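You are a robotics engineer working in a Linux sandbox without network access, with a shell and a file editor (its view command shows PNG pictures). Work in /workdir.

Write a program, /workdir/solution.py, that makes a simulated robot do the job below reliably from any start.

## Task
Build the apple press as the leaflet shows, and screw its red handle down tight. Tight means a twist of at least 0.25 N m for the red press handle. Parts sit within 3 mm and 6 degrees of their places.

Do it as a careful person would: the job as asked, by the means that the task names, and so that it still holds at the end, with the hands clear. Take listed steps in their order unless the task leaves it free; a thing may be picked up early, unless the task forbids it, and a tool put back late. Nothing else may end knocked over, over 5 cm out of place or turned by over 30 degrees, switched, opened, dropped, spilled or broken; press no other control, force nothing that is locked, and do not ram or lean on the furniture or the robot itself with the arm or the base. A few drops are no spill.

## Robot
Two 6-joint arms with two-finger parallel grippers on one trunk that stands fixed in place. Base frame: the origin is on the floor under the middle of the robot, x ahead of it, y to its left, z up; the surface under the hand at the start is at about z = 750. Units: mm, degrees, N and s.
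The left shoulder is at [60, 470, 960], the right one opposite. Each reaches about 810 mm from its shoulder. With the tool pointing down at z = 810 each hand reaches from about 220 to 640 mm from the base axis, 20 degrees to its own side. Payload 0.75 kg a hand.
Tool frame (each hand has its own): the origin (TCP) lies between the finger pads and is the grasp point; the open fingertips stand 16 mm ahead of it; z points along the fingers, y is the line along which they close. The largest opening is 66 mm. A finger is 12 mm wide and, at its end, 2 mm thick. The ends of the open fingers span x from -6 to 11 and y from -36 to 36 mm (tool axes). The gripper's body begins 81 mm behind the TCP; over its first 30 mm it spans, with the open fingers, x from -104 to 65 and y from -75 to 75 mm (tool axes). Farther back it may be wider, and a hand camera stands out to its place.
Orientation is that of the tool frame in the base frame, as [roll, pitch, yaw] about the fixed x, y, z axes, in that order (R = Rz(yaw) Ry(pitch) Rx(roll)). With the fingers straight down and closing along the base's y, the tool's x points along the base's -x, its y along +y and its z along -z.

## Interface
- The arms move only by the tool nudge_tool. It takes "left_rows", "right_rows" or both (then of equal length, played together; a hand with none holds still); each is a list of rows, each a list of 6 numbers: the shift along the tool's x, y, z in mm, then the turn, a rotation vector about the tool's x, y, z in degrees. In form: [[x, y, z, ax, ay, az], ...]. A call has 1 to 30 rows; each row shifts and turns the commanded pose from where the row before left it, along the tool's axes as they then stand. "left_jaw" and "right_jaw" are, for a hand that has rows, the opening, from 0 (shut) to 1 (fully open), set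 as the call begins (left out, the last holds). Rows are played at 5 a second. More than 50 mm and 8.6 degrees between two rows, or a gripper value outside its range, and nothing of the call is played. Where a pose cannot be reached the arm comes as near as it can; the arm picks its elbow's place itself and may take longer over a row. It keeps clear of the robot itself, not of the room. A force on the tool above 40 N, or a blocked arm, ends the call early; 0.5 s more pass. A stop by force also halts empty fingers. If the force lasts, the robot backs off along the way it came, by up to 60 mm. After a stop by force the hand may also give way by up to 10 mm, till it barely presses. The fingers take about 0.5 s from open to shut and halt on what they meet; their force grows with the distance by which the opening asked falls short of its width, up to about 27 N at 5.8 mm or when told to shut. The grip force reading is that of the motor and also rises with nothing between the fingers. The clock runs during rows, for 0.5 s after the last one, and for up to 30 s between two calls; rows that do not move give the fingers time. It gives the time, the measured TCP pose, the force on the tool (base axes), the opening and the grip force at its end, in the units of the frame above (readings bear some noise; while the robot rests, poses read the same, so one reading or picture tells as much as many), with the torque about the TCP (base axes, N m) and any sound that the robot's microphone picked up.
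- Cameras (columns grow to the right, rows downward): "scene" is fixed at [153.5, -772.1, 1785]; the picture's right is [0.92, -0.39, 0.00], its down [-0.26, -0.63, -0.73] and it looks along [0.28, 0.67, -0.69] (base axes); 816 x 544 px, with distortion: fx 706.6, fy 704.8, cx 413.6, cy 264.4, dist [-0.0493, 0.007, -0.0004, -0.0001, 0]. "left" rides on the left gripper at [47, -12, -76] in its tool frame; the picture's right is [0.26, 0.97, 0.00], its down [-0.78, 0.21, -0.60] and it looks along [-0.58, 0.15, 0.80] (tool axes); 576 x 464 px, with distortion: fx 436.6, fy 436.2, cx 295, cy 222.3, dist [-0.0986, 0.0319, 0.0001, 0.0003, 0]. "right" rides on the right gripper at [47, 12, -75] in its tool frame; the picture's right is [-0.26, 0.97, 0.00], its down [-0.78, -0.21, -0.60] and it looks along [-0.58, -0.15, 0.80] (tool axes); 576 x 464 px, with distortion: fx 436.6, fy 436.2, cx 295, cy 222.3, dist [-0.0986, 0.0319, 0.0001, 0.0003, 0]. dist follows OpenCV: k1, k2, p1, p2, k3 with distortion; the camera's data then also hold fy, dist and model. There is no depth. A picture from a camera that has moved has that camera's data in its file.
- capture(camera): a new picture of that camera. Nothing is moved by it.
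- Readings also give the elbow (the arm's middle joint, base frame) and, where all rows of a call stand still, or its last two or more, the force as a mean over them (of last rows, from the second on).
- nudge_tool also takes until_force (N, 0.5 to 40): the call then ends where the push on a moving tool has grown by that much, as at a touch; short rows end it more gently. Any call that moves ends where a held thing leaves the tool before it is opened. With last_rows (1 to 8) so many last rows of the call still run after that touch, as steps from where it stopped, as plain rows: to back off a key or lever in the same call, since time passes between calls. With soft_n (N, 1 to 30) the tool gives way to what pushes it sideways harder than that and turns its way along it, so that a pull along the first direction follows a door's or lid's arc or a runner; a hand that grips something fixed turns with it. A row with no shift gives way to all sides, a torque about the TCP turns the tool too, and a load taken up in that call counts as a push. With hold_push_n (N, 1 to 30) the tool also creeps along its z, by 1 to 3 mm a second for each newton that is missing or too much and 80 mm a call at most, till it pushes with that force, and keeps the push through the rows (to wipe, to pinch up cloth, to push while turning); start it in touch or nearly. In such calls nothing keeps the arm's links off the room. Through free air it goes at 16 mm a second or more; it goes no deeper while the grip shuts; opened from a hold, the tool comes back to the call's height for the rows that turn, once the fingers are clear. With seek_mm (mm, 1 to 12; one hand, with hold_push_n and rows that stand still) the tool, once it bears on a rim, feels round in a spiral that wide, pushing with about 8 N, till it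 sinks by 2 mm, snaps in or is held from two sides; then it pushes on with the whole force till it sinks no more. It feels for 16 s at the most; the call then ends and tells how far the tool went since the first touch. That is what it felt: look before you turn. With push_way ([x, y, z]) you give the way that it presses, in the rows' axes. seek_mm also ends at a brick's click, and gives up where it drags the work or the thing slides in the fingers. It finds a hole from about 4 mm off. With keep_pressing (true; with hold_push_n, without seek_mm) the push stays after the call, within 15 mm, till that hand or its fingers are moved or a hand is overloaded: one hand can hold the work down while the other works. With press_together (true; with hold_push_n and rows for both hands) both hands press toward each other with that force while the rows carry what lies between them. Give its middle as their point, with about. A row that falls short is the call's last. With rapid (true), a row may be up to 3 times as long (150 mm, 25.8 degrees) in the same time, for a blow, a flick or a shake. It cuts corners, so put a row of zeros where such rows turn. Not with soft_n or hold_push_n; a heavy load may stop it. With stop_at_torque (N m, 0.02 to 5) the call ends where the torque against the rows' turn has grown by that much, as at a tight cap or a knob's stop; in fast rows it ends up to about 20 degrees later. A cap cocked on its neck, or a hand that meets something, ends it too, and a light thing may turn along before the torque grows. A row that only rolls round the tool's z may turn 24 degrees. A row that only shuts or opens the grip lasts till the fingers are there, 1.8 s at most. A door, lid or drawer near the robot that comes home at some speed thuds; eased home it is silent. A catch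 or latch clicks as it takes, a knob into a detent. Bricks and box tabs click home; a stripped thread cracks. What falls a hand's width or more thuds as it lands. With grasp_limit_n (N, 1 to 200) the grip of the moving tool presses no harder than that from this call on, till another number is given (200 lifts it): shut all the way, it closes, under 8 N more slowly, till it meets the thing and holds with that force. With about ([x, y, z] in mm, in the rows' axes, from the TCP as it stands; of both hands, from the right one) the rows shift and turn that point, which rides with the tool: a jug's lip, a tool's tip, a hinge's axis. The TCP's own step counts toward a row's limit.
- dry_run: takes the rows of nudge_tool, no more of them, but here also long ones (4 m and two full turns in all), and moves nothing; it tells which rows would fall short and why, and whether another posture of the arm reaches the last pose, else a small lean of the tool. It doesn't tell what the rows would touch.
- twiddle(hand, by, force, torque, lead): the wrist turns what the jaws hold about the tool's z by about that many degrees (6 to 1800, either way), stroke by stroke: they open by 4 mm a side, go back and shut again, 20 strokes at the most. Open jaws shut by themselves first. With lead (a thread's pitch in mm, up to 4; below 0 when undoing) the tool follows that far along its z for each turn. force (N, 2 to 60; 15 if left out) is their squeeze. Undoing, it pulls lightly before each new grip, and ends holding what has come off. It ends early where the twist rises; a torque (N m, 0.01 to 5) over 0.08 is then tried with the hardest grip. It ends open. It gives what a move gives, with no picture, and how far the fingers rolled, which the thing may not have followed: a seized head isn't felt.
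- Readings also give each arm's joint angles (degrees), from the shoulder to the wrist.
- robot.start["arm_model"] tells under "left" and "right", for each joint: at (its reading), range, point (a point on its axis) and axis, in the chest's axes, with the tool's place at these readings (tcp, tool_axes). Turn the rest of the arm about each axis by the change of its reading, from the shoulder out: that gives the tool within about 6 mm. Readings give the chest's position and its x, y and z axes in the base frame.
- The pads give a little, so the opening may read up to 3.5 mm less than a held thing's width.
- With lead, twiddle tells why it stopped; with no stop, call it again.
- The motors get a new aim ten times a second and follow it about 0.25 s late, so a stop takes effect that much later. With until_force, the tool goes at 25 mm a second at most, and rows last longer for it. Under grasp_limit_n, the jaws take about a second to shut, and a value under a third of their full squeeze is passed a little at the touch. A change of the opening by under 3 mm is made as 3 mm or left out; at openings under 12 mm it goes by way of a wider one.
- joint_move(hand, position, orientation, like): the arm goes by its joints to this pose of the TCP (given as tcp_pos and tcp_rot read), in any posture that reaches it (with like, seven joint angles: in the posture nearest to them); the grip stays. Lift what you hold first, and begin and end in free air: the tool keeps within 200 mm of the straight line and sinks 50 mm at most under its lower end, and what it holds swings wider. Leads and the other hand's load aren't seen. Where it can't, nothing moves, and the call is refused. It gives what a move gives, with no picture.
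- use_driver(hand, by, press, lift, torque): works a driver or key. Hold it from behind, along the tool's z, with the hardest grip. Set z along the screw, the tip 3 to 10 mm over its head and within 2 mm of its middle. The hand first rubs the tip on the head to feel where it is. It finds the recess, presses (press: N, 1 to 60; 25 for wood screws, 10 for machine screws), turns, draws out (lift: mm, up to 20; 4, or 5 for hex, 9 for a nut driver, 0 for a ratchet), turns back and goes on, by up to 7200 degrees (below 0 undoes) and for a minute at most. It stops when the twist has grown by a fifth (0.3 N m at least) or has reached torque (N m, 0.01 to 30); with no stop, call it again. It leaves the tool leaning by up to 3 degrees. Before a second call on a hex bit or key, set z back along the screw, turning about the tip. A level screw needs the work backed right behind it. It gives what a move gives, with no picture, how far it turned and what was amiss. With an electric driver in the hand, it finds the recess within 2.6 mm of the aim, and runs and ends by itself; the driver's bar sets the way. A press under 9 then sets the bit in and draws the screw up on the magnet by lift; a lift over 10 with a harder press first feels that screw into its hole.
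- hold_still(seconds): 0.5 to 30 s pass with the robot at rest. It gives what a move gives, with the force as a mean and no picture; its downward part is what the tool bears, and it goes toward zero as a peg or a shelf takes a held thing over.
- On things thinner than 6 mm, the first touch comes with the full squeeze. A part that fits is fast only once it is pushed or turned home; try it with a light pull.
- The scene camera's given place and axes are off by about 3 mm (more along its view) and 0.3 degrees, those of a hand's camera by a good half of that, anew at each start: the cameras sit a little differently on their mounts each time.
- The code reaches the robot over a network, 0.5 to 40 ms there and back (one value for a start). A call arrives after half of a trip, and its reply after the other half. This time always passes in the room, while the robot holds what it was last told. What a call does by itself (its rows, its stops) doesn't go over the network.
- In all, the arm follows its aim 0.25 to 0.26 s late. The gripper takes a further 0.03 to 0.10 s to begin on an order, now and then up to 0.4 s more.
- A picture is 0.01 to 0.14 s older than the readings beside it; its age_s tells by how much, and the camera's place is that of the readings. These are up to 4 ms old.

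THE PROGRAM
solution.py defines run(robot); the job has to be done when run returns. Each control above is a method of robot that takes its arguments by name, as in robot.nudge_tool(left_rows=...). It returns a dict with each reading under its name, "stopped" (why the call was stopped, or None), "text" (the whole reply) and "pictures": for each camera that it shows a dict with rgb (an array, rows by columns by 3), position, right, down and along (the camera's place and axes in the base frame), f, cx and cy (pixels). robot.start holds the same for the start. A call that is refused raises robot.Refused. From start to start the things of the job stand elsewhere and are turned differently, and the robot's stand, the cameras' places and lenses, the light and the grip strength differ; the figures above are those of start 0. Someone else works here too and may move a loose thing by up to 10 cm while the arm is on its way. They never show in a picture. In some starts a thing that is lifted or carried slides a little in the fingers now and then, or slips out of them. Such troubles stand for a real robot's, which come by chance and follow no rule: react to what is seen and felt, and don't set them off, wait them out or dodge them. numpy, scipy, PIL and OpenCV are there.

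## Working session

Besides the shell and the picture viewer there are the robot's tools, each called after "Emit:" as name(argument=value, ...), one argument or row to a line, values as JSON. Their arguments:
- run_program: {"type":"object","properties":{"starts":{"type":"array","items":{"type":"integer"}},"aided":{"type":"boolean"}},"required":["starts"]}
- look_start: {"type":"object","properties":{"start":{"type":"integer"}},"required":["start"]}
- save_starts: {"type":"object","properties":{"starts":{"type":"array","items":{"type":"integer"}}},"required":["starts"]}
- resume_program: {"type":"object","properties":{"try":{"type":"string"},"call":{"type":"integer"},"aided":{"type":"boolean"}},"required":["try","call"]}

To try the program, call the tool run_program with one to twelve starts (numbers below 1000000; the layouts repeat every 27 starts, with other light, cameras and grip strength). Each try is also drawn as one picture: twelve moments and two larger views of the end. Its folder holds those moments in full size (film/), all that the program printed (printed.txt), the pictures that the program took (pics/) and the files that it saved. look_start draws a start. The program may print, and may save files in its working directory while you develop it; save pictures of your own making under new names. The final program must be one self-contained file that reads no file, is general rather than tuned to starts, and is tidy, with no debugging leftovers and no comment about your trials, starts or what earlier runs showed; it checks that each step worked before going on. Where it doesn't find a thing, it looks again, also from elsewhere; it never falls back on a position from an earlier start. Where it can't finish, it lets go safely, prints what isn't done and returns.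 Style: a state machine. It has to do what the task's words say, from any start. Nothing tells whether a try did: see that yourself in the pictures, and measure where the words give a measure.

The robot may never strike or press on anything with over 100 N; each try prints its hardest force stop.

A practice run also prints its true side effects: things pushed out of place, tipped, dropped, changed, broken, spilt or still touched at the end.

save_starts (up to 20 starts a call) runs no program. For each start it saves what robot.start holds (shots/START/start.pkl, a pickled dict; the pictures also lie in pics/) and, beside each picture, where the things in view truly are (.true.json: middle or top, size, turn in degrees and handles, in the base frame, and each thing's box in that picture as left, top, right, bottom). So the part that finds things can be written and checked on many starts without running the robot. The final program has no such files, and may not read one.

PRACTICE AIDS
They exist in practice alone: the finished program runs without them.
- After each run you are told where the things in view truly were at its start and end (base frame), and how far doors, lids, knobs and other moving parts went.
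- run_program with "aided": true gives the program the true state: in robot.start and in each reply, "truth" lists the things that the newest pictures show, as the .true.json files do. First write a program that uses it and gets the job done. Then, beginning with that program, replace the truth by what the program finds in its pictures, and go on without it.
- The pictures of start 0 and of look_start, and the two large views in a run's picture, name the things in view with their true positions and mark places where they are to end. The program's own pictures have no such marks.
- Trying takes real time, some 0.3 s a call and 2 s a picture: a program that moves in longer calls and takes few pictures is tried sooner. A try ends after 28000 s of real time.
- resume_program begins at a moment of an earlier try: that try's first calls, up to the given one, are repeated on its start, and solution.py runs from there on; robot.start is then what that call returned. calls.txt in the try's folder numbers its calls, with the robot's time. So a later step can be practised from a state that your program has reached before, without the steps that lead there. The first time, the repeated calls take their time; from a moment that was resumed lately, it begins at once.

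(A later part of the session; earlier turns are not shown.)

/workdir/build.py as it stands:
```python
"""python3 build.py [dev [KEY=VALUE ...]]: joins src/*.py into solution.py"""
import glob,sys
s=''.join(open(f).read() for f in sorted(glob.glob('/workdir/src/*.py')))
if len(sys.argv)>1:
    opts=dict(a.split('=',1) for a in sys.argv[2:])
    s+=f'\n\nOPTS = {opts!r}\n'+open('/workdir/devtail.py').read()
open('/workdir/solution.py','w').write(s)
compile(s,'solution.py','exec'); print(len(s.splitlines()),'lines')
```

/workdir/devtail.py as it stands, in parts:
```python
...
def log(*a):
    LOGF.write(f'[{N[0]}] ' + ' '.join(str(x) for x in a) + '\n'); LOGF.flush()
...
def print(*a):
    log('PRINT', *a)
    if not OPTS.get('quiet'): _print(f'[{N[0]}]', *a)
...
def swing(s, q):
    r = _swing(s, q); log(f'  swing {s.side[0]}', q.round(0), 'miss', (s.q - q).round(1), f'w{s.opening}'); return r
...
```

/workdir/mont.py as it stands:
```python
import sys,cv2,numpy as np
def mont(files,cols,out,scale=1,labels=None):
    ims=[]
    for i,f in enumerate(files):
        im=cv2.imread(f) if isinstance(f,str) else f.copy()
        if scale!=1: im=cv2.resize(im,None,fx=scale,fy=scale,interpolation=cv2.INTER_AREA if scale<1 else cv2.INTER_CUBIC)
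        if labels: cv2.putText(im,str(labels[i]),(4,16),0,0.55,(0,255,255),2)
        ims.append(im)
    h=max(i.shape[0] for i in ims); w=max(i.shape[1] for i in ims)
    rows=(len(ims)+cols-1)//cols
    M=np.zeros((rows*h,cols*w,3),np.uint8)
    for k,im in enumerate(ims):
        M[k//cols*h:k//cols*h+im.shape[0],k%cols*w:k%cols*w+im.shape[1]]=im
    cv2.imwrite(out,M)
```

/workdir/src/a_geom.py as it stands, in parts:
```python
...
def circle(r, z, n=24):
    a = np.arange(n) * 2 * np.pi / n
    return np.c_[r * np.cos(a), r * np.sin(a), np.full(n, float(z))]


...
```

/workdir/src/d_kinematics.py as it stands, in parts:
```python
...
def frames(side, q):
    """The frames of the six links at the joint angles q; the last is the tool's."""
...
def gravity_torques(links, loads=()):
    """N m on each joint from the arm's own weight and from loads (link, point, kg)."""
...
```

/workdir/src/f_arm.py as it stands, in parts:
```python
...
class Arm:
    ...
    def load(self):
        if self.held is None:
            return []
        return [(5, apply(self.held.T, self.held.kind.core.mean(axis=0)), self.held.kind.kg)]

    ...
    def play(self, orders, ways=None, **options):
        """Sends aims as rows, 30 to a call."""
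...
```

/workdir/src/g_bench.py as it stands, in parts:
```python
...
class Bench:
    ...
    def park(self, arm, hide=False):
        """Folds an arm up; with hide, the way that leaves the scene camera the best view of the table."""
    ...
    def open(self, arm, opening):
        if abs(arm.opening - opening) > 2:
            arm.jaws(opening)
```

Emit:
run_program(
  starts=[1],
)

```text
start 1: the program ran to its end; ended at 145 s after 85 calls; force stops 0; side effects: press floor is still touched; picture: runs/009_start1/film.png
truly, at the start (base frame, mm): steel juice pan middle [494.0, 430.0, 772.0], turned -90.0 degrees; black slotted floor middle [460.0, 602.0, 777.0], turned -177.0 degrees; beech stave middle [313.0, 78.0, 807.0], turned 0.0 degrees; beech stave middle [313.0, 33.0, 807.0], turned 0.0 degrees; beech stave middle [313.0, -12.0, 807.0], turned 0.0 degrees; beech stave middle [313.0, -57.0, 807.0], turned 0.0 degrees; beech stave middle [313.0, -102.0, 807.0], turned 0.0 degrees; beech stave middle [313.0, -147.0, 807.0], turned 0.0 degrees; beech stave middle [368.0, 78.0, 807.0], turned 0.0 degrees; beech stave middle [368.0, 33.0, 807.0], turned 0.0 degrees; beech stave middle [368.0, -12.0, 807.0], turned 0.0 degrees; beech stave middle [368.0, -57.0, 807.0], turned 0.0 degrees; beech stave middle [368.0, -102.0, 807.0], turned 0.0 degrees; beech stave middle [368.0, -147.0, 807.0], turned 0.0 degrees; steel hoop middle [509.0, 33.0, 771.0], turned -8.0 degrees; green press piston middle [473.0, -208.0, 800.0], turned 7.0 degrees
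truly, at the end (base frame, mm): steel juice pan middle [469.0, 230.0, 802.0], turned -90.0 degrees; black slotted floor middle [464.0, 601.0, 882.0], turned -176.0 degrees; beech stave middle [313.0, 78.0, 807.0], turned 0.0 degrees; beech stave middle [313.0, 33.0, 807.0], turned 0.0 degrees; beech stave middle [313.0, -12.0, 807.0], turned 0.0 degrees; beech stave middle [313.0, -57.0, 807.0], turned 0.0 degrees; beech stave middle [313.0, -102.0, 807.0], turned 0.0 degrees; beech stave middle [313.0, -147.0, 807.0], turned 0.0 degrees; beech stave middle [368.0, 78.0, 807.0], turned 0.0 degrees; beech stave middle [368.0, 33.0, 807.0], turned 0.0 degrees; beech stave middle [368.0, -12.0, 807.0], turned 0.0 degrees; beech stave middle [368.0, -57.0, 807.0], turned 0.0 degrees; beech stave middle [368.0, -102.0, 807.0], turned 0.0 degrees; beech stave middle [368.0, -147.0, 807.0], turned 0.0 degrees; steel hoop middle [509.0, 33.0, 771.0], turned -8.0 degrees; green press piston middle [473.0, -208.0, 800.0], turned 7.0 degrees
[85] carry: it found no way there; nothing moved
seated 1 troubles 1 real 254 cpu 30
```

```bash
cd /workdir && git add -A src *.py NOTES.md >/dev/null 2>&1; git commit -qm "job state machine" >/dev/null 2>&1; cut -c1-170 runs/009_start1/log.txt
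```

```text
[0] == survey seated 0 t 0.0
[1]   swing l [-65. -64. 156.   0.  38.   0.] miss [-0.3 -0.2  0.   0.7 -0.2 -0.6] w66.1
[2]   swing r [  0. -64. 156.   0.  38.   0.] miss [-0.2  0.  -0.2  0.3  0.1 -0.7] w66.1
[3]   found s stand n578 s0.85 [479.5 223.3 763.1] yaw 0.2 tilt 0.1
[3]   found s mat n177 s0.86 [443.8 223.9 761.7] yaw 0.1 tilt 0.2
[3]   found s rack n1092 s0.75 [345.5 -45.6 761.7] yaw 0.1 tilt 0.1
[3]   found s pan n370 s0.77 [508.9 424.5 761.8] yaw -179.3 tilt 0.1
[3]   found s floor n596 s0.85 [462.4 595.4 761.9] yaw 32.9 tilt 0.0
[3]   found s hoop n175 s0.98 [513.   24.8 761.9] yaw -3.8 tilt 0.0
[3]   found s piston n237 s0.78 [ 477.6 -207.6  758.4] yaw 0.1 tilt 14.8
[3]   found s washer n81 s0.95 [333.7 375.2 761.6] yaw -0.7 tilt 0.0
[3]   found s handle n75 s0.90 [273.9 291.8 761.6] yaw 92.2 tilt 0.0
[3]   cpu 13
[3] == calibrate seated 0 t 5.0
[4]   swing l [-43.  -2. 127.  79.  36.  60.] miss [-0.1  0.3  0.1 -0.2 -0.1  0.3] w66.1
[5]   see l stand n560 s0.82 u8 d311 OK off [-12.2  -3.6   0.2  -1.6   0.1  -1.4] sd [ 9.9 16.3 10.2  3.6  1.2  2.8]
[6]   swing l [-43.  -8. 119.  62.  42.  83.] miss [ 0.1  0.2  0.2 -0.3 -0.2  0.2] w66.1
[7]   swing l [ -48.   47.   41.  -23.   70. -158.] miss [ 0.2 -0.2 -0.1 -0.3  0.1 -0. ] w66.1
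[8]   see l rack n229 s0.78 u4 d313 OK off [ 1.5  1.6 -2.9 -0.6 -0.4 -0.5] sd [8.2 4.8 3.7 1.1 0.9 1.1]
[9]   swing l [ -62.   -9.   95.  -61.  -14. -137.] miss [ 0.1  0.2 -0.  -0.3  0.2  0.4] w66.1
[10]   swing l [ -76.   30.  102. -100.  -99. -115.] miss [-0.  -0.1  0.2  0.1  0.2  0. ] w66.1
[11]   see l stand n501 s0.82 u3 d361 OK off [-0.4  6.   0.2  0.5  0.1  0.7] sd [2.5 3.6 3.  0.5 0.5 0.5]
[12]   swing l [ -61.   -8.  106.   -1.  -72. -142.] miss [ 0.   0.2 -0.1  0.3 -0.3 -0.3] w66.1
[13]   swing l [ -46.   22.  114.   98.  -45. -169.] miss [-0.1  0.2 -0.   0.1  0.3 -0.2] w66.1
[14]   see l rack n153 s0.81 u5 d246 OK off [-1.9 -0.1 -1.5  0.3 -0.1  0.2] sd [2.3 2.2 1.6 0.4 0.4 0.4]
[15]   swing l [ -38.   13.  119.  107.  -52. -173.] miss [ 0.1 -0.1  0.1 -0.3  0.1  0.4] w66.1
[16]   swing l [-23. -20. 103.  34.  13.  -1.] miss [-0.  -0.1  0.1  0.4 -0.4 -0.7] w66.1
[17]   swing l [  1.  26.  78. -31.  70. 167.] miss [-0.  -0.2  0.1 -0.3 -0.   0.3] w66.1
[18]   see l stand n469 s0.77 u3 d356 OK off [-2.2 -1.4  0.4  0.2  0.1 -0.1] sd [1.6 1.7 1.  0.3 0.3 0.3]
[18]   see l rack n162 s0.77 u5 d605 OK off [ 1.8  0.8 -1.2  0.1  0.1  0. ] sd [1.4 1.2 1.3 0.3 0.3 0.3]
[19]   swing r [ 30. -27. 104.   5.  32.  69.] miss [-0.   0.4  0.   0.1 -0.1  0.1] w66.1
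[20]   swing r [ 59.  55.  36.  10.  27. 139.] miss [ 0.3 -0.4  0.  -0.2 -0.1  0. ] w66.1
[21]   see r stand n562 s0.80 u4 d323 OK off [10.3  5.4  4.2 -0.6 -3.6  1.3] sd [16.8 11.1 14.4  2.2  3.5  2. ]
[22]   swing r [ 37.  57.  43.  17. 103. -95.] miss [ 0.2  0.   0.5  0.1 -0.1  0.2] w66.1
[23]   see r rack n183 s0.72 u9 d237 OK off [ 7.7 -4.2 -4.3 -2.9 -0.9 -0.9] sd [4.2 3.2 3.7 1.2 0.7 0.5]
[24]   swing r [ 34.  -0.  83. -41.  25. -75.] miss [ 0.1  0.3 -0.1 -0.2  0.1  0.1] w66.1
[25]   swing r [  31.   60.   33. -100.  -52.  -53.] miss [-0.   0.  -0.2  0.3  0.  -0.3] w66.1
[26]   see r stand n416 s0.82 u2 d425 OK off [-3.6 -1.7 -3.1 -0.4  0.1  0.4] sd [5.5 2.3 2.7 0.4 0.6 0.6]
[27]   swing r [ 57.  -8.  92.  10. -57.   5.] miss [-0.3 -0.  -0.1 -0.1  0.   0. ] w66.1
[28]   swing r [ 83.  24.  90. 119. -61.  62.] miss [ 0.   0.1 -0.   0.1 -0.2 -0.3] w66.1
[29]   see r rack n207 s0.73 u10 d307 OK off [-3.2 -1.8 -0.2 -0.4 -0.1 -0.3] sd [1.5 2.5 1.6 0.4 0.4 0.3]
[30]   swing r [  77.   46.   70. -106.   23. -153.] miss [-0.1 -0.1  0.1 -0.3  0.4  0.4] w66.1
[31]   see r stand n391 s0.74 u7 d345 OK off [ 0.4  0.7 -1.5 -0.3  0.3  0.1] sd [1.5 1.3 1.3 0.3 0.3 0.3]
[31] left [ 0.41  0.05 -0.06 -0.04  1.64  0.44] [0.08 0.17 0.15 0.07 0.06 0.23] [-0.3  -0.05 -2.02 -0.1  -0.02 -0.  ]
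[31] right [-0.87 -0.43  0.34  2.83  1.14  0.33] [0.07 0.22 0.22 0.1  0.05 0.23] [ 0.31 -1.33  0.65 -0.11 -0.09 -0.07]
[31]   cpu 7
[31] == choose seated 0 t 71.6
[31] == inspect seated 0 t 71.6
[32]   swing l [ 19.  18. 107. -41.  79.   3.] miss [ 0.1  0.2  0.1 -0.3  0.2  0.2] w66.1
[33]   see l stand n140 s0.56 u9 d352 BAD off [ 2.1  2.2  1.6  0.3 -0.1  0.2] sd [1.5 1.3 1.2 0.3 0.3 0.2]
[33]   found l pan n387 s0.81 [504.3 434.  762.9] yaw -178.6 tilt 0.1
[33] == plan seated 0 t 74.9
[33]   move left pan at [504. 434. 763.] w3.7 lean 42 merit 5.1 final True to [479. 232. 791.] [ 12.  53.  69. -44.  73. -61.] [-11.  45.  78. -51.  58. -73.]
[33] == approach seated 0 t 74.9
[34]   swing l [ 15.  50.  67. -42.  78. -62.] miss [ 0.   0.  -0.2  0.1 -0.2  0.1] w66.1
[35]   see l pan n104 s0.79 u3 d181 OK off [ 0.8  0.7 -0.8  0.1 -0.1 -0.1] sd [0.8 0.6 0.8 0.3 0.3 0.2]
[35] == grasp seated 0 t 80.1
[36]   jaws l 40.0 -> 40.0
[37]   glide l miss [-0.7 -0.5  0.1] [ 0.2  0.  -0.5]  F [1.5, 0.0, 1.4] w40.0
[38]   glide l miss [ 0.   0.2 -0.8] [-0.   0.1 -0.1]  F [0.8, 0.7, 1.1] w40.0
[39]   glide l miss [-0.5 -0.2 -2.6] [0.1 0.2 0.3]  F [0.6, 0.3, -1.4] w40.0
[40]   glide l miss [ 1.2 -0.6  1.7] [-0.2 -0.1 -0.2]  F [-1.4, -0.5, -1.4] w40.0
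[41]   jaws l 0.0 -> 3.4
[42]   glide l miss [-0.5 -1.6 -4.2] [-0.6  0.2 -0.2] {'step': 6} F [6.4, 0.6, -3.3] w3.6
[42] == carry seated 0 t 89.3
[43]   swing l [ 12.  43.  67. -42.  82. -69.] miss [ 0.  -0.   0.  -0.2 -0.  -0.1] w3.9
[44]   swing l [ -6.  29.  65. -42.  83. -92.] miss [-0.7 -0.1  0.  -0.2 -0.  -0.2] w4.2
[45]   swing l [-11.  32.  69. -43.  74. -90.] miss [ 0.1  0.1 -0.  -1.1  0.2  0.4] w4.2
[46]   swing r [  50.   26.   78.  -60.  -28. -138.] miss [-0.1  0.3  0.   0.  -0.   0.3] w66.1
[47]   swing r [  51.   43.   78.  -38.  -39. -163.] miss [ 0.1  0.  -0.  -0.3 -0.1  0.1] w66.1
[47] == align seated 0 t 96.0
[48]   see r stand n447 s0.76 u2 d339 OK off [ 0.1 -0.7 -0.5 -0.3 -0.2 -0.2] sd [1.1 0.9 1.1 0.3 0.2 0.3]
[48]   see r pan n312 s0.34 u9 d219 BAD off [ 0.7 -2.5 -1.   4.5  0.3 -1.4] sd [0.9 2.2 2.  2.5 1.  1. ]
[48]   see r pan n314 s0.75 u4 d219 OK off [ -1.6   2.  -10.7  -0.7   5.6   0.4] sd [ 1.6  8.1  7.3 10.3  3.2  3.2]
[49]   glide l miss [-0.6 -0.7  0.2] [-0.3 -0.1 -0.3]  F [-6.6, 0.4, -3.0] w4.2
[49] == lower seated 0 t 97.2
[50]   glide l miss [ 0.6 -0.2 -0.9] [ 0.  -0.  -0.1]  F [0.2, 0.4, -0.3] w4.2
[51]   glide l miss [ 0.5  0.7 -1.4] [ 0.3 -0.1 -0.2]  F [5.0, -0.1, -2.4] w4.2
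[52]   glide l miss [-0.2 -1.3 -1.9] [-0.4  0.2  0.2]  F [4.5, -0.9, -3.7] w4.2
[53]   glide l miss [ 1.  -1.   1.4] [-0.3 -0.3  0.3] {'step': 5, 'push': np.int64(0), 'free': False} F [0.5, -0.5, 0.1] w4.2
[54]   glide l miss [-0.1  0.1  1.9] [ 0.  -0.4  0.1] {'step': 5, 'push': np.int64(0), 'free': False} F [0.9, -0.1, -0.7] w4.2
[55]   glide l miss [-0.6  1.   1.9] [-0.2 -0.3  0.2] {'step': 5, 'push': np.int64(0), 'free': False} F [1.2, -0.5, 0.3] w4.2
[56]   glide l miss [0.2 2.4 0.9] [-0.1  0.1  0.3] {'step': 5, 'push': np.int64(0), 'free': False} F [-1.6, 0.2, -1.3] w4.2
[57]   glide l miss [1.  2.6 0.6] [-0.   0.   0.5] {'step': 5, 'push': np.float64(0.0), 'free': False} F [-4.5, 1.4, -1.5] w4.2
[58]   see r stand n234 s0.66 u3 d337 OK off [ 0.7  0.  -0.1  0.  -0.2 -0.1] sd [0.4 0.8 0.6 0.3 0.2 0.3]
[58]   see r pan n377 s0.80 u5 d284 OK off [0.2 1.5 0.5 0.  0.2 0.1] sd [0.6 0.8 0.7 0.4 0.3 0.4]
[59]   glide l miss [2.3 2.  2.7] [ 0.1 -0.5  0.3]  F [-2.1, -0.2, -1.8] w4.2
[60]   glide l miss [ 0.2  2.4 -0.1] [0.1 0.  0.1]  F [1.0, 0.3, -1.0] w4.2
[61]   glide l miss [-0.1  2.1  0.1] [-0.1  0.3 -0.2]  F [-3.3, 1.2, -1.8] w4.2
[62]   glide l miss [0.7 2.  1.5] [-0.4  0.6  0.5] {'step': 5, 'push': np.int64(0), 'free': False} F [0.2, 0.3, 0.4] w3.4
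[63]   glide l miss [1.4 2.1 1. ] [0.3 0.6 1.1] {'step': 5, 'push': np.int64(3), 'free': False} F [5.8, -2.7, 3.3] w3.9
[63]   height 1.8
[63] == release seated 0 t 115.8
[64]   glide l miss [-0.1  0.1  1.2] [-0.2  0.9  1. ] {'free': False} F [1.1, 0.0, 0.1] w3.9
[65]   jaws l 13.0 -> 12.9
[66]   glide l miss [-0.9  2.  -2.2] [ 0.7  0.4 -0.1] {'step': 6} F [0.5, 0.1, -2.3] w12.9
[66] == check seated 0 t 120.2
[67]   see r stand n193 s0.75 u1 d336 OK off [ 0.1  0.4 -0.1  0.1 -0.1 -0. ] sd [0.4 0.7 0.5 0.3 0.2 0.2]
[67]   see r pan n391 s0.81 u2 d313 OK off [ 0.9  0.2  1.2 -0.2 -0.1  0.1] sd [1.  1.2 1.1 0.7 0.6 2. ]
[67] == choose seated 1 t 120.2
[67] == inspect seated 1 t 120.2
[68]   swing l [ -1.  40.  70. -43.  79. -83.] miss [ 0.4 -0.1  0.3  0.1 -0.3  0.1] w12.9
[69]   swing l [ 42.  47.  70. -41. 111. -14.] miss [-0.1 -0.3  0.2  0.4 -0.3 -0.2] w12.9
[70]   jaws l 66.0 -> 65.8
[71]   found l floor n540 s0.83 [454.2 605.5 762.7] yaw 3.2 tilt 0.1
[71] == plan seated 1 t 124.6
[71]   move left floor at [454. 606. 763.] w34.8 lean 46 merit 6.0 final True to [478. 233. 794.] [ 33.  49.  77. -30.  91. 145.] [ -45.   50.   66.   39.   90. -130.]
[71] == approach seated 1 t 124.6
[72]   swing l [ 36.  49.  68. -29.  98. 143.] miss [ 0.3  0.   0.2  0.  -0.1 -0.3] w65.8
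[73]   see l stand n207 s0.64 u10 d509 BAD off [-0.2 -0.8 -1.  -0.7 -0.2 -0. ] sd [1.2 1.4 1.2 0.3 0.2 0.3]
[73]   see l pan n276 s0.83 u5 d504 OK off [-0.6 -0.2  1.5 -0.1  0.5 -0.2] sd [1.2 1.4 1.3 0.4 0.3 0.4]
[73]   see l floor n367 s0.72 u5 d155 OK off [-0.8  0.4 -1.   0.1 -0.2 -0. ] sd [1.  0.7 0.6 0.3 0.2 0.3]
[73] == grasp seated 1 t 129.5
[74]   jaws l 54.8 -> 54.9
[75]   glide l miss [-2.2  3.4  0.8] [ 0.6  0.  -0.3]  F [5.0, 3.7, -2.2] w54.9
[76]   glide l miss [-1.5  1.9 -1.6] [ 0.6  0.4 -0.3]  F [-4.3, -2.7, 1.5] w54.9
[77]   glide l miss [-1.4  2.  -1.2] [ 0.6  0.4 -0.3]  F [3.1, 1.7, -1.7] w54.9
[78]   glide l miss [-1.8  2.7 -0.6] [ 0.6  0.7 -0.5]  F [5.1, 4.2, -2.6] w54.9
[79]   glide l miss [ 0.2  0.5 -0.8] [ 0.3 -0.1 -0.1]  F [4.0, 3.1, -2.7] w54.9
[80]   glide l miss [-1.5 -1.4  1.6] [-0.4  0.2 -0.5]  F [4.3, 2.4, -2.9] w54.9
[81]   jaws l 0.0 -> 35.3
[82]   glide l miss [ 1.1 -1.4 -0.5] [-0.5  0.   0.1] {'step': 6} F [-0.5, -0.6, -4.7] w35.6
[82] == carry seated 1 t 140.9
[83]   swing r [  30.  -55.  145.  -38.  -40. -163.] miss [ 0.2 -0.6  0.1  0.3  0.1 -0.4] w66.1
[84]   swing l [ 33.  38.  75. -32. 102. 139.] miss [ 0.  -0.3  0.4 -0.5 -0.4 -0.1] w35.6
[85] REFUSED joint_move it found no way there; nothing moved
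[85] PRINT carry: it found no way there; nothing moved
```

View /workdir/runs/009_start1/film.png

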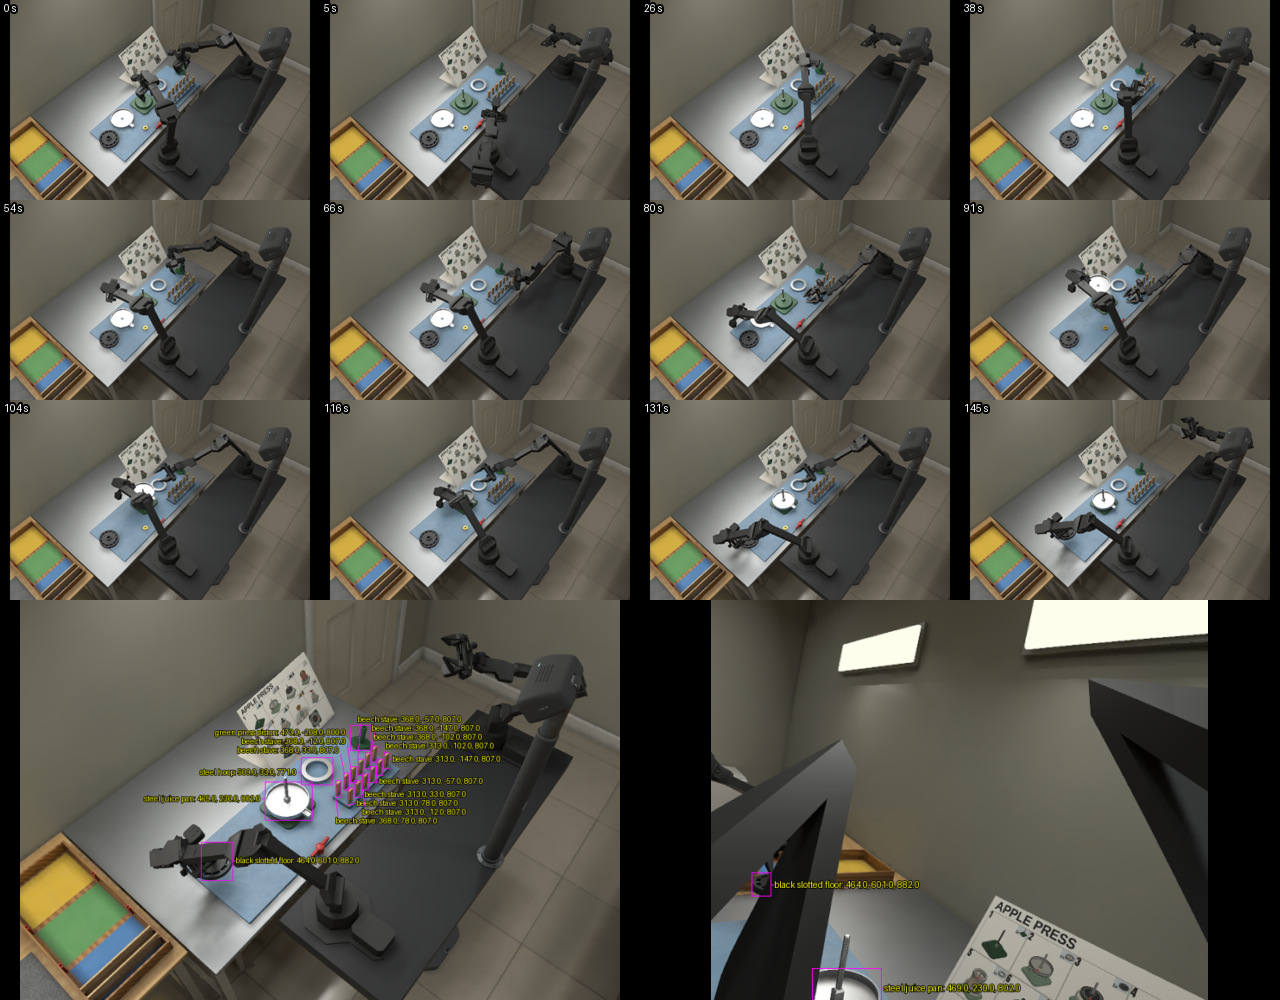

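```bash
cd /workdir
cat > hk1.py <<'E'
import time
rng=np.random.default_rng(1); D=[]; T0=time.time()
b.park(b.right)
a=b.left
def rec(kind,order,before): D.append(dict(kind=kind,order=order.copy(),before=before.copy(),read=a.read.copy(),t=robot.last['t'],F=robot.last['left_wrist_force'],Tq=robot.last['left_wrist_torque']))
for q in ([-30,30,60,10,70,20],[-35,15,90,-40,50,-60],[-20,0,95,30,60,100]):
    q=np.array(q,float); bf=a.read; a.swing(q); rec('swing',a.order,bf)
    for k in range(14):
        # plain order steps: k%7==0 large reversal, then small continuing steps
        if k%7==0: s=rng.choice([-1,1],6) if k==0 else -s; d=s*np.array([1,2.2,2,1.5,1.5,1.5]); n=3
        else: d=s*rng.uniform(0.03,0.3,6); n=1
        bf=a.read; o=a.order.copy(); a.play([o+d*(i+1)/n for i in range(n)]+[o+d]); rec('rev' if k%7==0 else 'small',a.order,bf)
        if k%7==3: bf=a.read; a.play([a.order]*3); rec('wait',a.order,bf)
pickle.dump(D,open('fr.pkl','wb')); print('wall',round(T0%10000),round(time.time()%10000))
E
python3 build.py dev hook=hk1.py
```

```text
1751 lines
```

Emit:
run_program(
  starts=[1,2,3],
)

```text
start 1: the program ran to its end; ended at 57 s after 52 calls; force stops 0; side effects: none; picture: runs/010_start1/film.png
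truly, at the start (base frame, mm): steel juice pan middle [494.0, 430.0, 772.0], turned -90.0 degrees; black slotted floor middle [460.0, 602.0, 777.0], turned -177.0 degrees; beech stave middle [313.0, 78.0, 807.0], turned 0.0 degrees; beech stave middle [313.0, 33.0, 807.0], turned 0.0 degrees; beech stave middle [313.0, -12.0, 807.0], turned 0.0 degrees; beech stave middle [313.0, -57.0, 807.0], turned 0.0 degrees; beech stave middle [313.0, -102.0, 807.0], turned 0.0 degrees; beech stave middle [313.0, -147.0, 807.0], turned 0.0 degrees; beech stave middle [368.0, 78.0, 807.0], turned 0.0 degrees; beech stave middle [368.0, 33.0, 807.0], turned 0.0 degrees; beech stave middle [368.0, -12.0, 807.0], turned 0.0 degrees; beech stave middle [368.0, -57.0, 807.0], turned 0.0 degrees; beech stave middle [368.0, -102.0, 807.0], turned 0.0 degrees; beech stave middle [368.0, -147.0, 807.0], turned 0.0 degrees; steel hoop middle [509.0, 33.0, 771.0], turned -8.0 degrees; green press piston middle [473.0, -208.0, 800.0], turned 7.0 degrees
truly, at the end (base frame, mm): steel juice pan middle [494.0, 430.0, 772.0], turned -90.0 degrees; black slotted floor middle [460.0, 602.0, 777.0], turned -177.0 degrees; beech stave middle [313.0, 78.0, 807.0], turned 0.0 degrees; beech stave middle [313.0, 33.0, 807.0], turned 0.0 degrees; beech stave middle [313.0, -12.0, 807.0], turned 0.0 degrees; beech stave middle [313.0, -57.0, 807.0], turned 0.0 degrees; beech stave middle [313.0, -102.0, 807.0], turned 0.0 degrees; beech stave middle [313.0, -147.0, 807.0], turned 0.0 degrees; beech stave middle [368.0, 78.0, 807.0], turned 0.0 degrees; beech stave middle [368.0, 33.0, 807.0], turned 0.0 degrees; beech stave middle [368.0, -12.0, 807.0], turned 0.0 degrees; beech stave middle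 [368.0, -57.0, 807.0], turned 0.0 degrees; beech stave middle [368.0, -102.0, 807.0], turned 0.0 degrees; beech stave middle [368.0, -147.0, 807.0], turned 0.0 degrees; steel hoop middle [509.0, 33.0, 771.0], turned -8.0 degrees; green press piston middle [473.0, -208.0, 800.0], turned 7.0 degrees
[52] wall 9213 9274
seated 0 troubles 0 real 61 cpu 1

start 2: the program ran to its end; ended at 57 s after 52 calls; force stops 0; side effects: none; picture: runs/010_start2/film.png
truly, at the start (base frame, mm): steel juice pan middle [612.0, 459.0, 772.0], turned -108.0 degrees; black slotted floor middle [386.0, 516.0, 777.0], turned 156.0 degrees; beech stave middle [363.0, 28.0, 807.0], turned 0.0 degrees; beech stave middle [363.0, -17.0, 807.0], turned 0.0 degrees; beech stave middle [363.0, -62.0, 807.0], turned 0.0 degrees; beech stave middle [363.0, -107.0, 807.0], turned 0.0 degrees; beech stave middle [363.0, -152.0, 807.0], turned 0.0 degrees; beech stave middle [363.0, -197.0, 807.0], turned 0.0 degrees; beech stave middle [418.0, 28.0, 807.0], turned 0.0 degrees; beech stave middle [418.0, -17.0, 807.0], turned 0.0 degrees; beech stave middle [418.0, -62.0, 807.0], turned 0.0 degrees; beech stave middle [418.0, -107.0, 807.0], turned 0.0 degrees; beech stave middle [418.0, -152.0, 807.0], turned 0.0 degrees; beech stave middle [418.0, -197.0, 807.0], turned 0.0 degrees; steel hoop middle [510.0, -40.0, 771.0], turned 83.0 degrees; green press piston middle [550.0, -190.0, 803.0], turned -153.0 degrees
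truly, at the end (base frame, mm): steel juice pan middle [612.0, 459.0, 772.0], turned -108.0 degrees; black slotted floor middle [386.0, 516.0, 777.0], turned 156.0 degrees; beech stave middle [363.0, 28.0, 807.0], turned 0.0 degrees; beech stave middle [363.0, -17.0, 807.0], turned 0.0 degrees; beech stave middle [363.0, -62.0, 807.0], turned 0.0 degrees; beech stave middle [363.0, -107.0, 807.0], turned 0.0 degrees; beech stave middle [363.0, -152.0, 807.0], turned 0.0 degrees; beech stave middle [363.0, -197.0, 807.0], turned 0.0 degrees; beech stave middle [418.0, 28.0, 807.0], turned 0.0 degrees; beech stave middle [418.0, -17.0, 807.0], turned 0.0 degrees; beech stave middle [418.0, -62.0, 807.0], turned 0.0 degrees; beech stave middle [418.0, -107.0, 807.0], turned 0.0 degrees; beech stave middle [418.0, -152.0, 807.0], turned 0.0 degrees; beech stave middle [418.0, -197.0, 807.0], turned 0.0 degrees; steel hoop middle [510.0, -40.0, 771.0], turned 83.0 degrees; green press piston middle [550.0, -190.0, 803.0], turned -153.0 degrees
[52] wall 9213 9273
seated 0 troubles 0 real 60 cpu 1

start 3: the program ran to its end; ended at 56 s after 52 calls; force stops 0; side effects: none; picture: runs/010_start3/film.png
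truly, at the start (base frame, mm): steel juice pan middle [494.0, 280.0, 772.0], turned -90.0 degrees; black slotted floor middle [419.0, 486.0, 777.0], turned 158.0 degrees; beech stave middle [313.0, -73.0, 807.0], turned 0.0 degrees; beech stave middle [313.0, -118.0, 807.0], turned 0.0 degrees; beech stave middle [313.0, -163.0, 807.0], turned 0.0 degrees; beech stave middle [313.0, -208.0, 807.0], turned 0.0 degrees; beech stave middle [313.0, -253.0, 807.0], turned 0.0 degrees; beech stave middle [313.0, -298.0, 807.0], turned 0.0 degrees; beech stave middle [368.0, -73.0, 807.0], turned 0.0 degrees; beech stave middle [368.0, -118.0, 807.0], turned 0.0 degrees; beech stave middle [368.0, -163.0, 807.0], turned 0.0 degrees; beech stave middle [368.0, -208.0, 807.0], turned 0.0 degrees; beech stave middle [368.0, -253.0, 807.0], turned 0.0 degrees; beech stave middle [368.0, -298.0, 807.0], turned 0.0 degrees; steel hoop middle [518.0, -100.0, 771.0], turned -90.0 degrees; green press piston middle [462.0, -327.0, 803.0], turned 8.0 degrees
truly, at the end (base frame, mm): steel juice pan middle [494.0, 280.0, 772.0], turned -90.0 degrees; black slotted floor middle [419.0, 486.0, 777.0], turned 158.0 degrees; beech stave middle [313.0, -73.0, 807.0], turned 0.0 degrees; beech stave middle [313.0, -118.0, 807.0], turned 0.0 degrees; beech stave middle [313.0, -163.0, 807.0], turned 0.0 degrees; beech stave middle [313.0, -208.0, 807.0], turned 0.0 degrees; beech stave middle [313.0, -253.0, 807.0], turned 0.0 degrees; beech stave middle [313.0, -298.0, 807.0], turned 0.0 degrees; beech stave middle [368.0, -73.0, 807.0], turned 0.0 degrees; beech stave middle [368.0, -118.0, 807.0], turned 0.0 degrees; beech stave middle [368.0, -163.0, 807.0], turned 0.0 degrees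; beech stave middle [368.0, -208.0, 807.0], turned 0.0 degrees; beech stave middle [368.0, -253.0, 807.0], turned 0.0 degrees; beech stave middle [368.0, -298.0, 807.0], turned 0.0 degrees; steel hoop middle [518.0, -100.0, 771.0], turned -90.0 degrees; green press piston middle [462.0, -327.0, 803.0], turned 8.0 degrees
[52] wall 9212 9270
seated 0 troubles 0 real 58 cpu 1
```

```bash
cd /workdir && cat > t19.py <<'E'
from devv import *
for i in (1,2):
    D=pickle.load(open(f'runs/010_start{i}/fr.pkl','rb')); print('start',i)
    for k,d in enumerate(D[:34 if i==1 else 17]):
        print(f"{d['kind']:6}", 'dord',(d['order']-D[k-1]['order']).round(2) if d['kind']!='swing' else gravity_torques(frames('left',d['read'])).round(2),'moved',(d['read']-d['before']).round(2) if d['kind']!='swing' else '','lag',(d['read']-d['order']).round(2))
E
python3 t19.py
```

```text
start 1
swing  dord [ 0.    7.74  3.89 -0.05  0.34  0.04] moved  lag [ 0.09  0.52  0.69 -0.29  0.68 -0.21]
rev    dord [-1.   2.2  2.   1.5 -1.5 -1.5] moved [-0.99  1.94  1.5   1.71 -1.79 -1.01] lag [ 0.09  0.25  0.19 -0.08  0.4   0.28]
small  dord [-0.29  0.11  0.14  0.25 -0.14 -0.18] moved [-0.29  0.27 -0.    0.09 -0.11 -0.41] lag [ 0.09  0.41  0.05 -0.24  0.43  0.05]
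small  dord [-0.04  0.23  0.18  0.12 -0.24 -0.11] moved [-0.01  0.13  0.3   0.06 -0.52 -0.17] lag [ 0.12  0.3   0.17 -0.3   0.15 -0.01]
small  dord [-0.15  0.07  0.14  0.08 -0.1  -0.23] moved [-0.09  0.08  0.18  0.07 -0.28 -0.13] lag [ 0.18  0.32  0.21 -0.32 -0.03  0.09]
wait   dord [0. 0. 0. 0. 0. 0.] moved [-0.    0.04 -0.   -0.    0.   -0.01] lag [ 0.17  0.36  0.21 -0.32 -0.03  0.09]
small  dord [-0.11  0.16  0.29  0.29 -0.23 -0.18] moved [-0.28  0.55  0.33  0.51  0.19 -0.25] lag [ 0.    0.74  0.25 -0.1   0.39  0.01]
small  dord [-0.1   0.07  0.29  0.17 -0.06 -0.2 ] moved [ 0.01  0.02 -0.02  0.03 -0.17 -0.13] lag [ 0.11  0.69 -0.07 -0.23  0.28  0.08]
small  dord [-0.24  0.2   0.28  0.04 -0.17 -0.15] moved [-0.21  0.05  0.28  0.11 -0.34 -0.11] lag [ 0.15  0.54 -0.06 -0.16  0.11  0.12]
rev    dord [ 1.  -2.2 -2.  -1.5  1.5  1.5] moved [ 0.57 -0.15 -1.8  -1.14  1.74  1.43] lag [-0.28  2.59  0.15  0.2   0.35  0.06]
small  dord [ 0.05 -0.2  -0.26 -0.19  0.1   0.26] moved [-0.   -0.06 -0.59 -0.05  0.51  0.15] lag [-0.33  2.73 -0.18  0.33  0.76 -0.05]
small  dord [ 0.17 -0.17 -0.23 -0.07  0.25  0.21] moved [ 0.17 -0.26 -0.07 -0.06 -0.02  0.22] lag [-0.33  2.64 -0.02  0.34  0.49 -0.04]
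small  dord [ 0.24 -0.08 -0.25 -0.08  0.05  0.26] moved [ 0.31 -0.2   0.03 -0.11  0.02  0.31] lag [-0.27  2.52  0.26  0.31  0.46  0.01]
wait   dord [0. 0. 0. 0. 0. 0.] moved [ 0.02 -0.04 -0.06 -0.01 -0.02  0.01] lag [-0.25  2.49  0.2   0.3   0.44  0.02]
small  dord [ 0.26 -0.27 -0.16 -0.1   0.03  0.2 ] moved [ 0.28 -0.49 -0.03 -0.06 -0.24 -0.01] lag [-0.23  2.27  0.32  0.34  0.17 -0.19]
small  dord [ 0.22 -0.26 -0.11 -0.09  0.2   0.25] moved [ 0.2  -0.24 -0.01 -0.11 -0.   -0.  ] lag [-0.25  2.28  0.42  0.32 -0.04 -0.44]
small  dord [ 0.29 -0.07 -0.16 -0.27  0.14  0.19] moved [ 0.4  -0.07  0.05 -0.51  0.26  0.51] lag [-0.14  2.28  0.63  0.08  0.08 -0.12]
swing  dord [ 0.    6.31  3.76  0.18  0.23 -0.08] moved  lag [0.11 1.89 0.05 0.31 0.2  0.36]
rev    dord [ 1.  -2.2 -2.   1.5 -1.5  1.5] moved [ 0.73 -2.05 -1.32  1.28 -1.39  0.65] lag [-0.16  2.04  0.73  0.09  0.31 -0.5 ]
small  dord [ 0.25 -0.27 -0.21  0.1  -0.24  0.09] moved [ 0.19 -0.51 -0.25  0.24 -0.45  0.16] lag [-0.22  1.8   0.69  0.23  0.1  -0.42]
small  dord [ 0.25 -0.05 -0.25  0.07 -0.13  0.12] moved [ 0.48 -0.04 -0.04 -0.06 -0.03  0.65] lag [0.   1.81 0.9  0.09 0.2  0.12]
small  dord [ 0.22 -0.08 -0.14  0.03 -0.1   0.14] moved [ 0.01 -0.21 -0.08  0.09 -0.15 -0.03] lag [-0.21  1.68  0.95  0.15  0.15 -0.05]
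wait   dord [0. 0. 0. 0. 0. 0.] moved [ 0.01 -0.05 -0.02  0.03  0.    0.05] lag [-0.19  1.63  0.93  0.18  0.15 -0.01]
small  dord [ 0.06 -0.2  -0.13  0.23 -0.21  0.15] moved [ 0.23 -0.13 -0.05  0.01 -0.11 -0.04] lag [-0.02  1.7   1.01 -0.03  0.25 -0.19]
small  dord [ 0.26 -0.2  -0.25  0.12 -0.18  0.08] moved [ 0.26 -0.24 -0.3   0.1  -0.39  0.24] lag [-0.03  1.66  0.96 -0.06  0.04 -0.03]
small  dord [ 0.3  -0.1  -0.1   0.05 -0.1   0.24] moved [ 0.31  0.03 -0.1  -0.   -0.03  0.07] lag [-0.02  1.79  0.96 -0.11  0.11 -0.2 ]
rev    dord [-1.   2.2  2.  -1.5  1.5 -1.5] moved [-0.81  0.8   1.02 -1.23  1.55 -1.03] lag [ 0.17  0.38 -0.02  0.16  0.16  0.27]
small  dord [-0.22  0.06  0.13 -0.14  0.21 -0.15] moved [-0.25  0.07  0.07 -0.09  0.09 -0.56] lag [ 0.14  0.39 -0.08  0.22  0.03 -0.13]
small  dord [-0.19  0.26  0.23 -0.13  0.15 -0.13] moved [-0.07  0.3   0.2  -0.21  0.1   0.17] lag [ 0.26  0.43 -0.11  0.14 -0.02  0.16]
small  dord [-0.06  0.08  0.11 -0.11  0.11 -0.19] moved [-0.21  0.14  0.02  0.01  0.11 -0.49] lag [ 0.11  0.49 -0.2   0.27 -0.02 -0.14]
wait   dord [0. 0. 0. 0. 0. 0.] moved [-0.01 -0.01  0.07 -0.01 -0.03  0.01] lag [ 0.1   0.49 -0.13  0.26 -0.05 -0.13]
small  dord [-0.29  0.24  0.24 -0.24  0.19 -0.28] moved [-0.24  0.07  0.5  -0.18  0.12  0.02] lag [ 0.15  0.32  0.12  0.31 -0.13  0.17]
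small  dord [-0.22  0.17  0.05 -0.16  0.09 -0.07] moved [-0.1   0.29  0.24 -0.26  0.47 -0.1 ] lag [0.27 0.45 0.31 0.21 0.26 0.14]
small  dord [-0.17  0.24  0.11 -0.24  0.17 -0.07] moved [-0.17  0.12  0.02 -0.22 -0.07 -0.21] lag [ 0.26  0.33  0.22  0.22  0.01 -0.  ]
start 2
swing  dord [ 0.    7.74  3.89 -0.05  0.34  0.04] moved  lag [ 0.08  0.5   0.66 -0.17  0.65 -0.09]
rev    dord [-1.   2.2  2.   1.5 -1.5 -1.5] moved [-1.11  1.86  1.74  1.73 -2.13 -1.41] lag [-0.03  0.16  0.4   0.07  0.02  0.01]
small  dord [-0.29  0.11  0.14  0.25 -0.14 -0.18] moved [-0.09  0.06  0.17  0.06 -0.05 -0.21] lag [ 0.17  0.1   0.43 -0.13  0.11 -0.02]
small  dord [-0.04  0.23  0.18  0.12 -0.24 -0.11] moved [-0.    0.27  0.16 -0.01 -0.26 -0.08] lag [ 0.2   0.14  0.41 -0.25  0.09  0.01]
small  dord [-0.15  0.07  0.14  0.08 -0.1  -0.23] moved [-0.21  0.49 -0.02  0.2   0.12 -0.24] lag [ 0.15  0.56  0.26 -0.14  0.32  0.01]
wait   dord [0. 0. 0. 0. 0. 0.] moved [-0.01  0.01  0.    0.01 -0.   -0.01] lag [ 0.14  0.57  0.26 -0.12  0.31 -0.  ]
small  dord [-0.11  0.16  0.29  0.29 -0.23 -0.18] moved [-0.01  0.04 -0.02  0.02 -0.03 -0.06] lag [ 0.23  0.44 -0.06 -0.4   0.51  0.11]
small  dord [-0.1   0.07  0.29  0.17 -0.06 -0.2 ] moved [-0.18  0.15  0.21  0.37 -0.29 -0.23] lag [ 0.15  0.52 -0.13 -0.2   0.28  0.08]
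small  dord [-0.24  0.2   0.28  0.04 -0.17 -0.15] moved [-0.19  0.05  0.63  0.08 -0.38 -0.09] lag [ 0.2   0.37  0.22 -0.15  0.07  0.15]
rev    dord [ 1.  -2.2 -2.  -1.5  1.5  1.5] moved [ 0.72 -0.6  -1.34 -1.36  1.47  1.6 ] lag [-0.07  1.97  0.88 -0.02  0.04  0.25]
small  dord [ 0.05 -0.2  -0.26 -0.19  0.1   0.26] moved [ 0.02 -0.02 -0.39 -0.05  0.22  0.08] lag [-0.1   2.16  0.75  0.12  0.16  0.07]
small  dord [ 0.17 -0.17 -0.23 -0.07  0.25  0.21] moved [ 0.05 -0.04 -0.54 -0.07  0.61  0.2 ] lag [-0.21  2.29  0.44  0.12  0.51  0.06]
small  dord [ 0.24 -0.08 -0.25 -0.08  0.05  0.26] moved [ 0.27 -0.06 -0.07 -0.09 -0.22  0.36] lag [-0.18  2.31  0.62  0.11  0.24  0.16]
wait   dord [0. 0. 0. 0. 0. 0.] moved [ 0.03 -0.05 -0.05 -0.01 -0.01  0.01] lag [-0.16  2.26  0.58  0.1   0.22  0.17]
small  dord [ 0.26 -0.27 -0.16 -0.1   0.03  0.2 ] moved [ 0.18 -0.13 -0.27  0.02  0.01  0.02] lag [-0.24  2.4   0.47  0.22  0.2  -0.01]
small  dord [ 0.22 -0.26 -0.11 -0.09  0.2   0.25] moved [ 0.28 -0.16 -0.49 -0.07  0.54  0.14] lag [-0.19  2.49  0.09  0.24  0.54 -0.12]
small  dord [ 0.29 -0.07 -0.16 -0.27  0.14  0.19] moved [ 0.16 -0.07 -0.02 -0.31  0.06  0.27] lag [-0.32  2.49  0.23  0.19  0.45 -0.03]
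```

```bash
cd /workdir && cat > hk1.py <<'E'
rng=np.random.default_rng(1); D=[]
b.park(b.right)
a=b.left
def rec(kind): D.append(dict(kind=kind,order=a.order.copy(),read=a.read.copy(),t=robot.last['t'],F=robot.last['left_wrist_force'],Tq=robot.last['left_wrist_torque']))
q=np.array([-30,30,60,10,70,20.]); a.swing(q-5); a.swing(q); o0=a.order.copy()
for rep in range(2):
    a.play([o0-3,o0-3,o0-1,o0]); rec('start')
    for k in range(32):
        a.play([a.order+0.07]); rec('up%d'%rep)
for rep in range(3):
  for d in (0.5,1.0,1.5):
    a.play([o0-3,o0-3,o0-1,o0+d]); rec('jump%.1f'%d)
a.play([o0+4,o0+4,o0+2,o0])
for k in range(30):
    a.play([a.order-0.07]); rec('down')
pickle.dump(D,open('fr.pkl','wb'))
E
python3 build.py dev hook=hk1.py
cat > plot.py <<'E'
import cv2,numpy as np
COL=[(255,80,0),(0,0,255),(0,150,0),(0,160,220),(200,0,200),(90,90,90)]
def plot(series,title='',w=520,h=300,lines=True):
    im=np.full((h,w,3),255,np.uint8); P=np.vstack([np.c_[x,y] for x,y in series]); lo,hi=P.min(0),P.max(0); sp=np.maximum(hi-lo,1e-6)
    for k,(x,y) in enumerate(series):
        p=((np.c_[x,y]-lo)/sp*[w-60,-(h-50)]+[50,h-25]).astype(np.int32)
        if lines: cv2.polylines(im,[p],False,COL[k%6],1,cv2.LINE_AA)
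        for q in p: cv2.circle(im,tuple(map(int,q)),2,COL[k%6],-1)
    for t,p in ((f'{hi[1]:.2f}',(2,28)),(f'{lo[1]:.2f}',(2,h-25)),(f'{lo[0]:.2f}',(45,h-6)),(f'{hi[0]:.2f}',(w-55,h-6)),(title,(w//3,14))): cv2.putText(im,t,p,0,0.42,(0,0,0),1)
    return im
E
```

```text
1751 lines
```

Emit:
run_program(
  starts=[1],
)

```text
start 1: the program ran to its end; ended at 6 s after 4 calls; force stops 0; side effects: none; picture: runs/011_start1/film.png
truly, at the start (base frame, mm): steel juice pan middle [494.0, 430.0, 772.0], turned -90.0 degrees; black slotted floor middle [460.0, 602.0, 777.0], turned -177.0 degrees; beech stave middle [313.0, 78.0, 807.0], turned 0.0 degrees; beech stave middle [313.0, 33.0, 807.0], turned 0.0 degrees; beech stave middle [313.0, -12.0, 807.0], turned 0.0 degrees; beech stave middle [313.0, -57.0, 807.0], turned 0.0 degrees; beech stave middle [313.0, -102.0, 807.0], turned 0.0 degrees; beech stave middle [313.0, -147.0, 807.0], turned 0.0 degrees; beech stave middle [368.0, 78.0, 807.0], turned 0.0 degrees; beech stave middle [368.0, 33.0, 807.0], turned 0.0 degrees; beech stave middle [368.0, -12.0, 807.0], turned 0.0 degrees; beech stave middle [368.0, -57.0, 807.0], turned 0.0 degrees; beech stave middle [368.0, -102.0, 807.0], turned 0.0 degrees; beech stave middle [368.0, -147.0, 807.0], turned 0.0 degrees; steel hoop middle [509.0, 33.0, 771.0], turned -8.0 degrees; green press piston middle [473.0, -208.0, 800.0], turned 7.0 degrees
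truly, at the end (base frame, mm): steel juice pan middle [494.0, 430.0, 772.0], turned -90.0 degrees; black slotted floor middle [460.0, 602.0, 777.0], turned -177.0 degrees; beech stave middle [313.0, 78.0, 807.0], turned 0.0 degrees; beech stave middle [313.0, 33.0, 807.0], turned 0.0 degrees; beech stave middle [313.0, -12.0, 807.0], turned 0.0 degrees; beech stave middle [313.0, -57.0, 807.0], turned 0.0 degrees; beech stave middle [313.0, -102.0, 807.0], turned 0.0 degrees; beech stave middle [313.0, -147.0, 807.0], turned 0.0 degrees; beech stave middle [368.0, 78.0, 807.0], turned 0.0 degrees; beech stave middle [368.0, 33.0, 807.0], turned 0.0 degrees; beech stave middle [368.0, -12.0, 807.0], turned 0.0 degrees; beech stave middle [368.0, -57.0, 807.0], turned 0.0 degrees; beech stave middle [368.0, -102.0, 807.0], turned 0.0 degrees; beech stave middle [368.0, -147.0, 807.0], turned 0.0 degrees; steel hoop middle [509.0, 33.0, 771.0], turned -8.0 degrees; green press piston middle [473.0, -208.0, 800.0], turned 7.0 degrees
Traceback (most recent call last):
  File "solution.py", line 1746, in run
    g = dict(globals(), job=job, b=job.bench, robot=job.bench.robot); exec(open('/workdir/' + OPTS['hook']).read(), g)
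                                                                      ~~~~^^^^^^^^^^^^^^^^^^^^^^^^^^^^^^^^^^^^^^^^^^^^
  File "<string>", line 7, in <module>
  File "solution.py", line 854, in play
    stopped = self.call('nudge_tool', part[-1], ways if first + 30 >= len(orders) else None, **options)
  File "solution.py", line 829, in call
    reply = getattr(self.robot, control)(**arguments)
  File "solution.py", line 1649, in f
    try: rep = getattr(s.r, k)(**a)
               ~~~~~~~~~~~~~~~^^^^^
Refused: row 1 steps farther than a row can; nothing moved

seated 0 troubles 0 real 6 cpu 1
```

```bash
cd /workdir && python3 - <<'E'
from plot import *; from mont import mont; import pickle
D=pickle.load(open('runs/011_start1/fr.pkl','rb')); ims=[]
for j in range(6):
    S=[]
    for kind in ('up0','up1','down','jump'):
        d=[x for x in D if x['kind'].startswith(kind)]; o=np.array([x['order'][j] for x in d]); r=np.array([x['read'][j] for x in d]); S.append((o,r-o))
    ims.append(plot(S,f'joint {j}: lag vs order'))
mont(ims,3,'v/a.png')
E
```

```text
Traceback (most recent call last):
  File "<stdin>", line 2, in <module>
FileNotFoundError: [Errno 2] No such file or directory: 'runs/011_start1/fr.pkl'
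```

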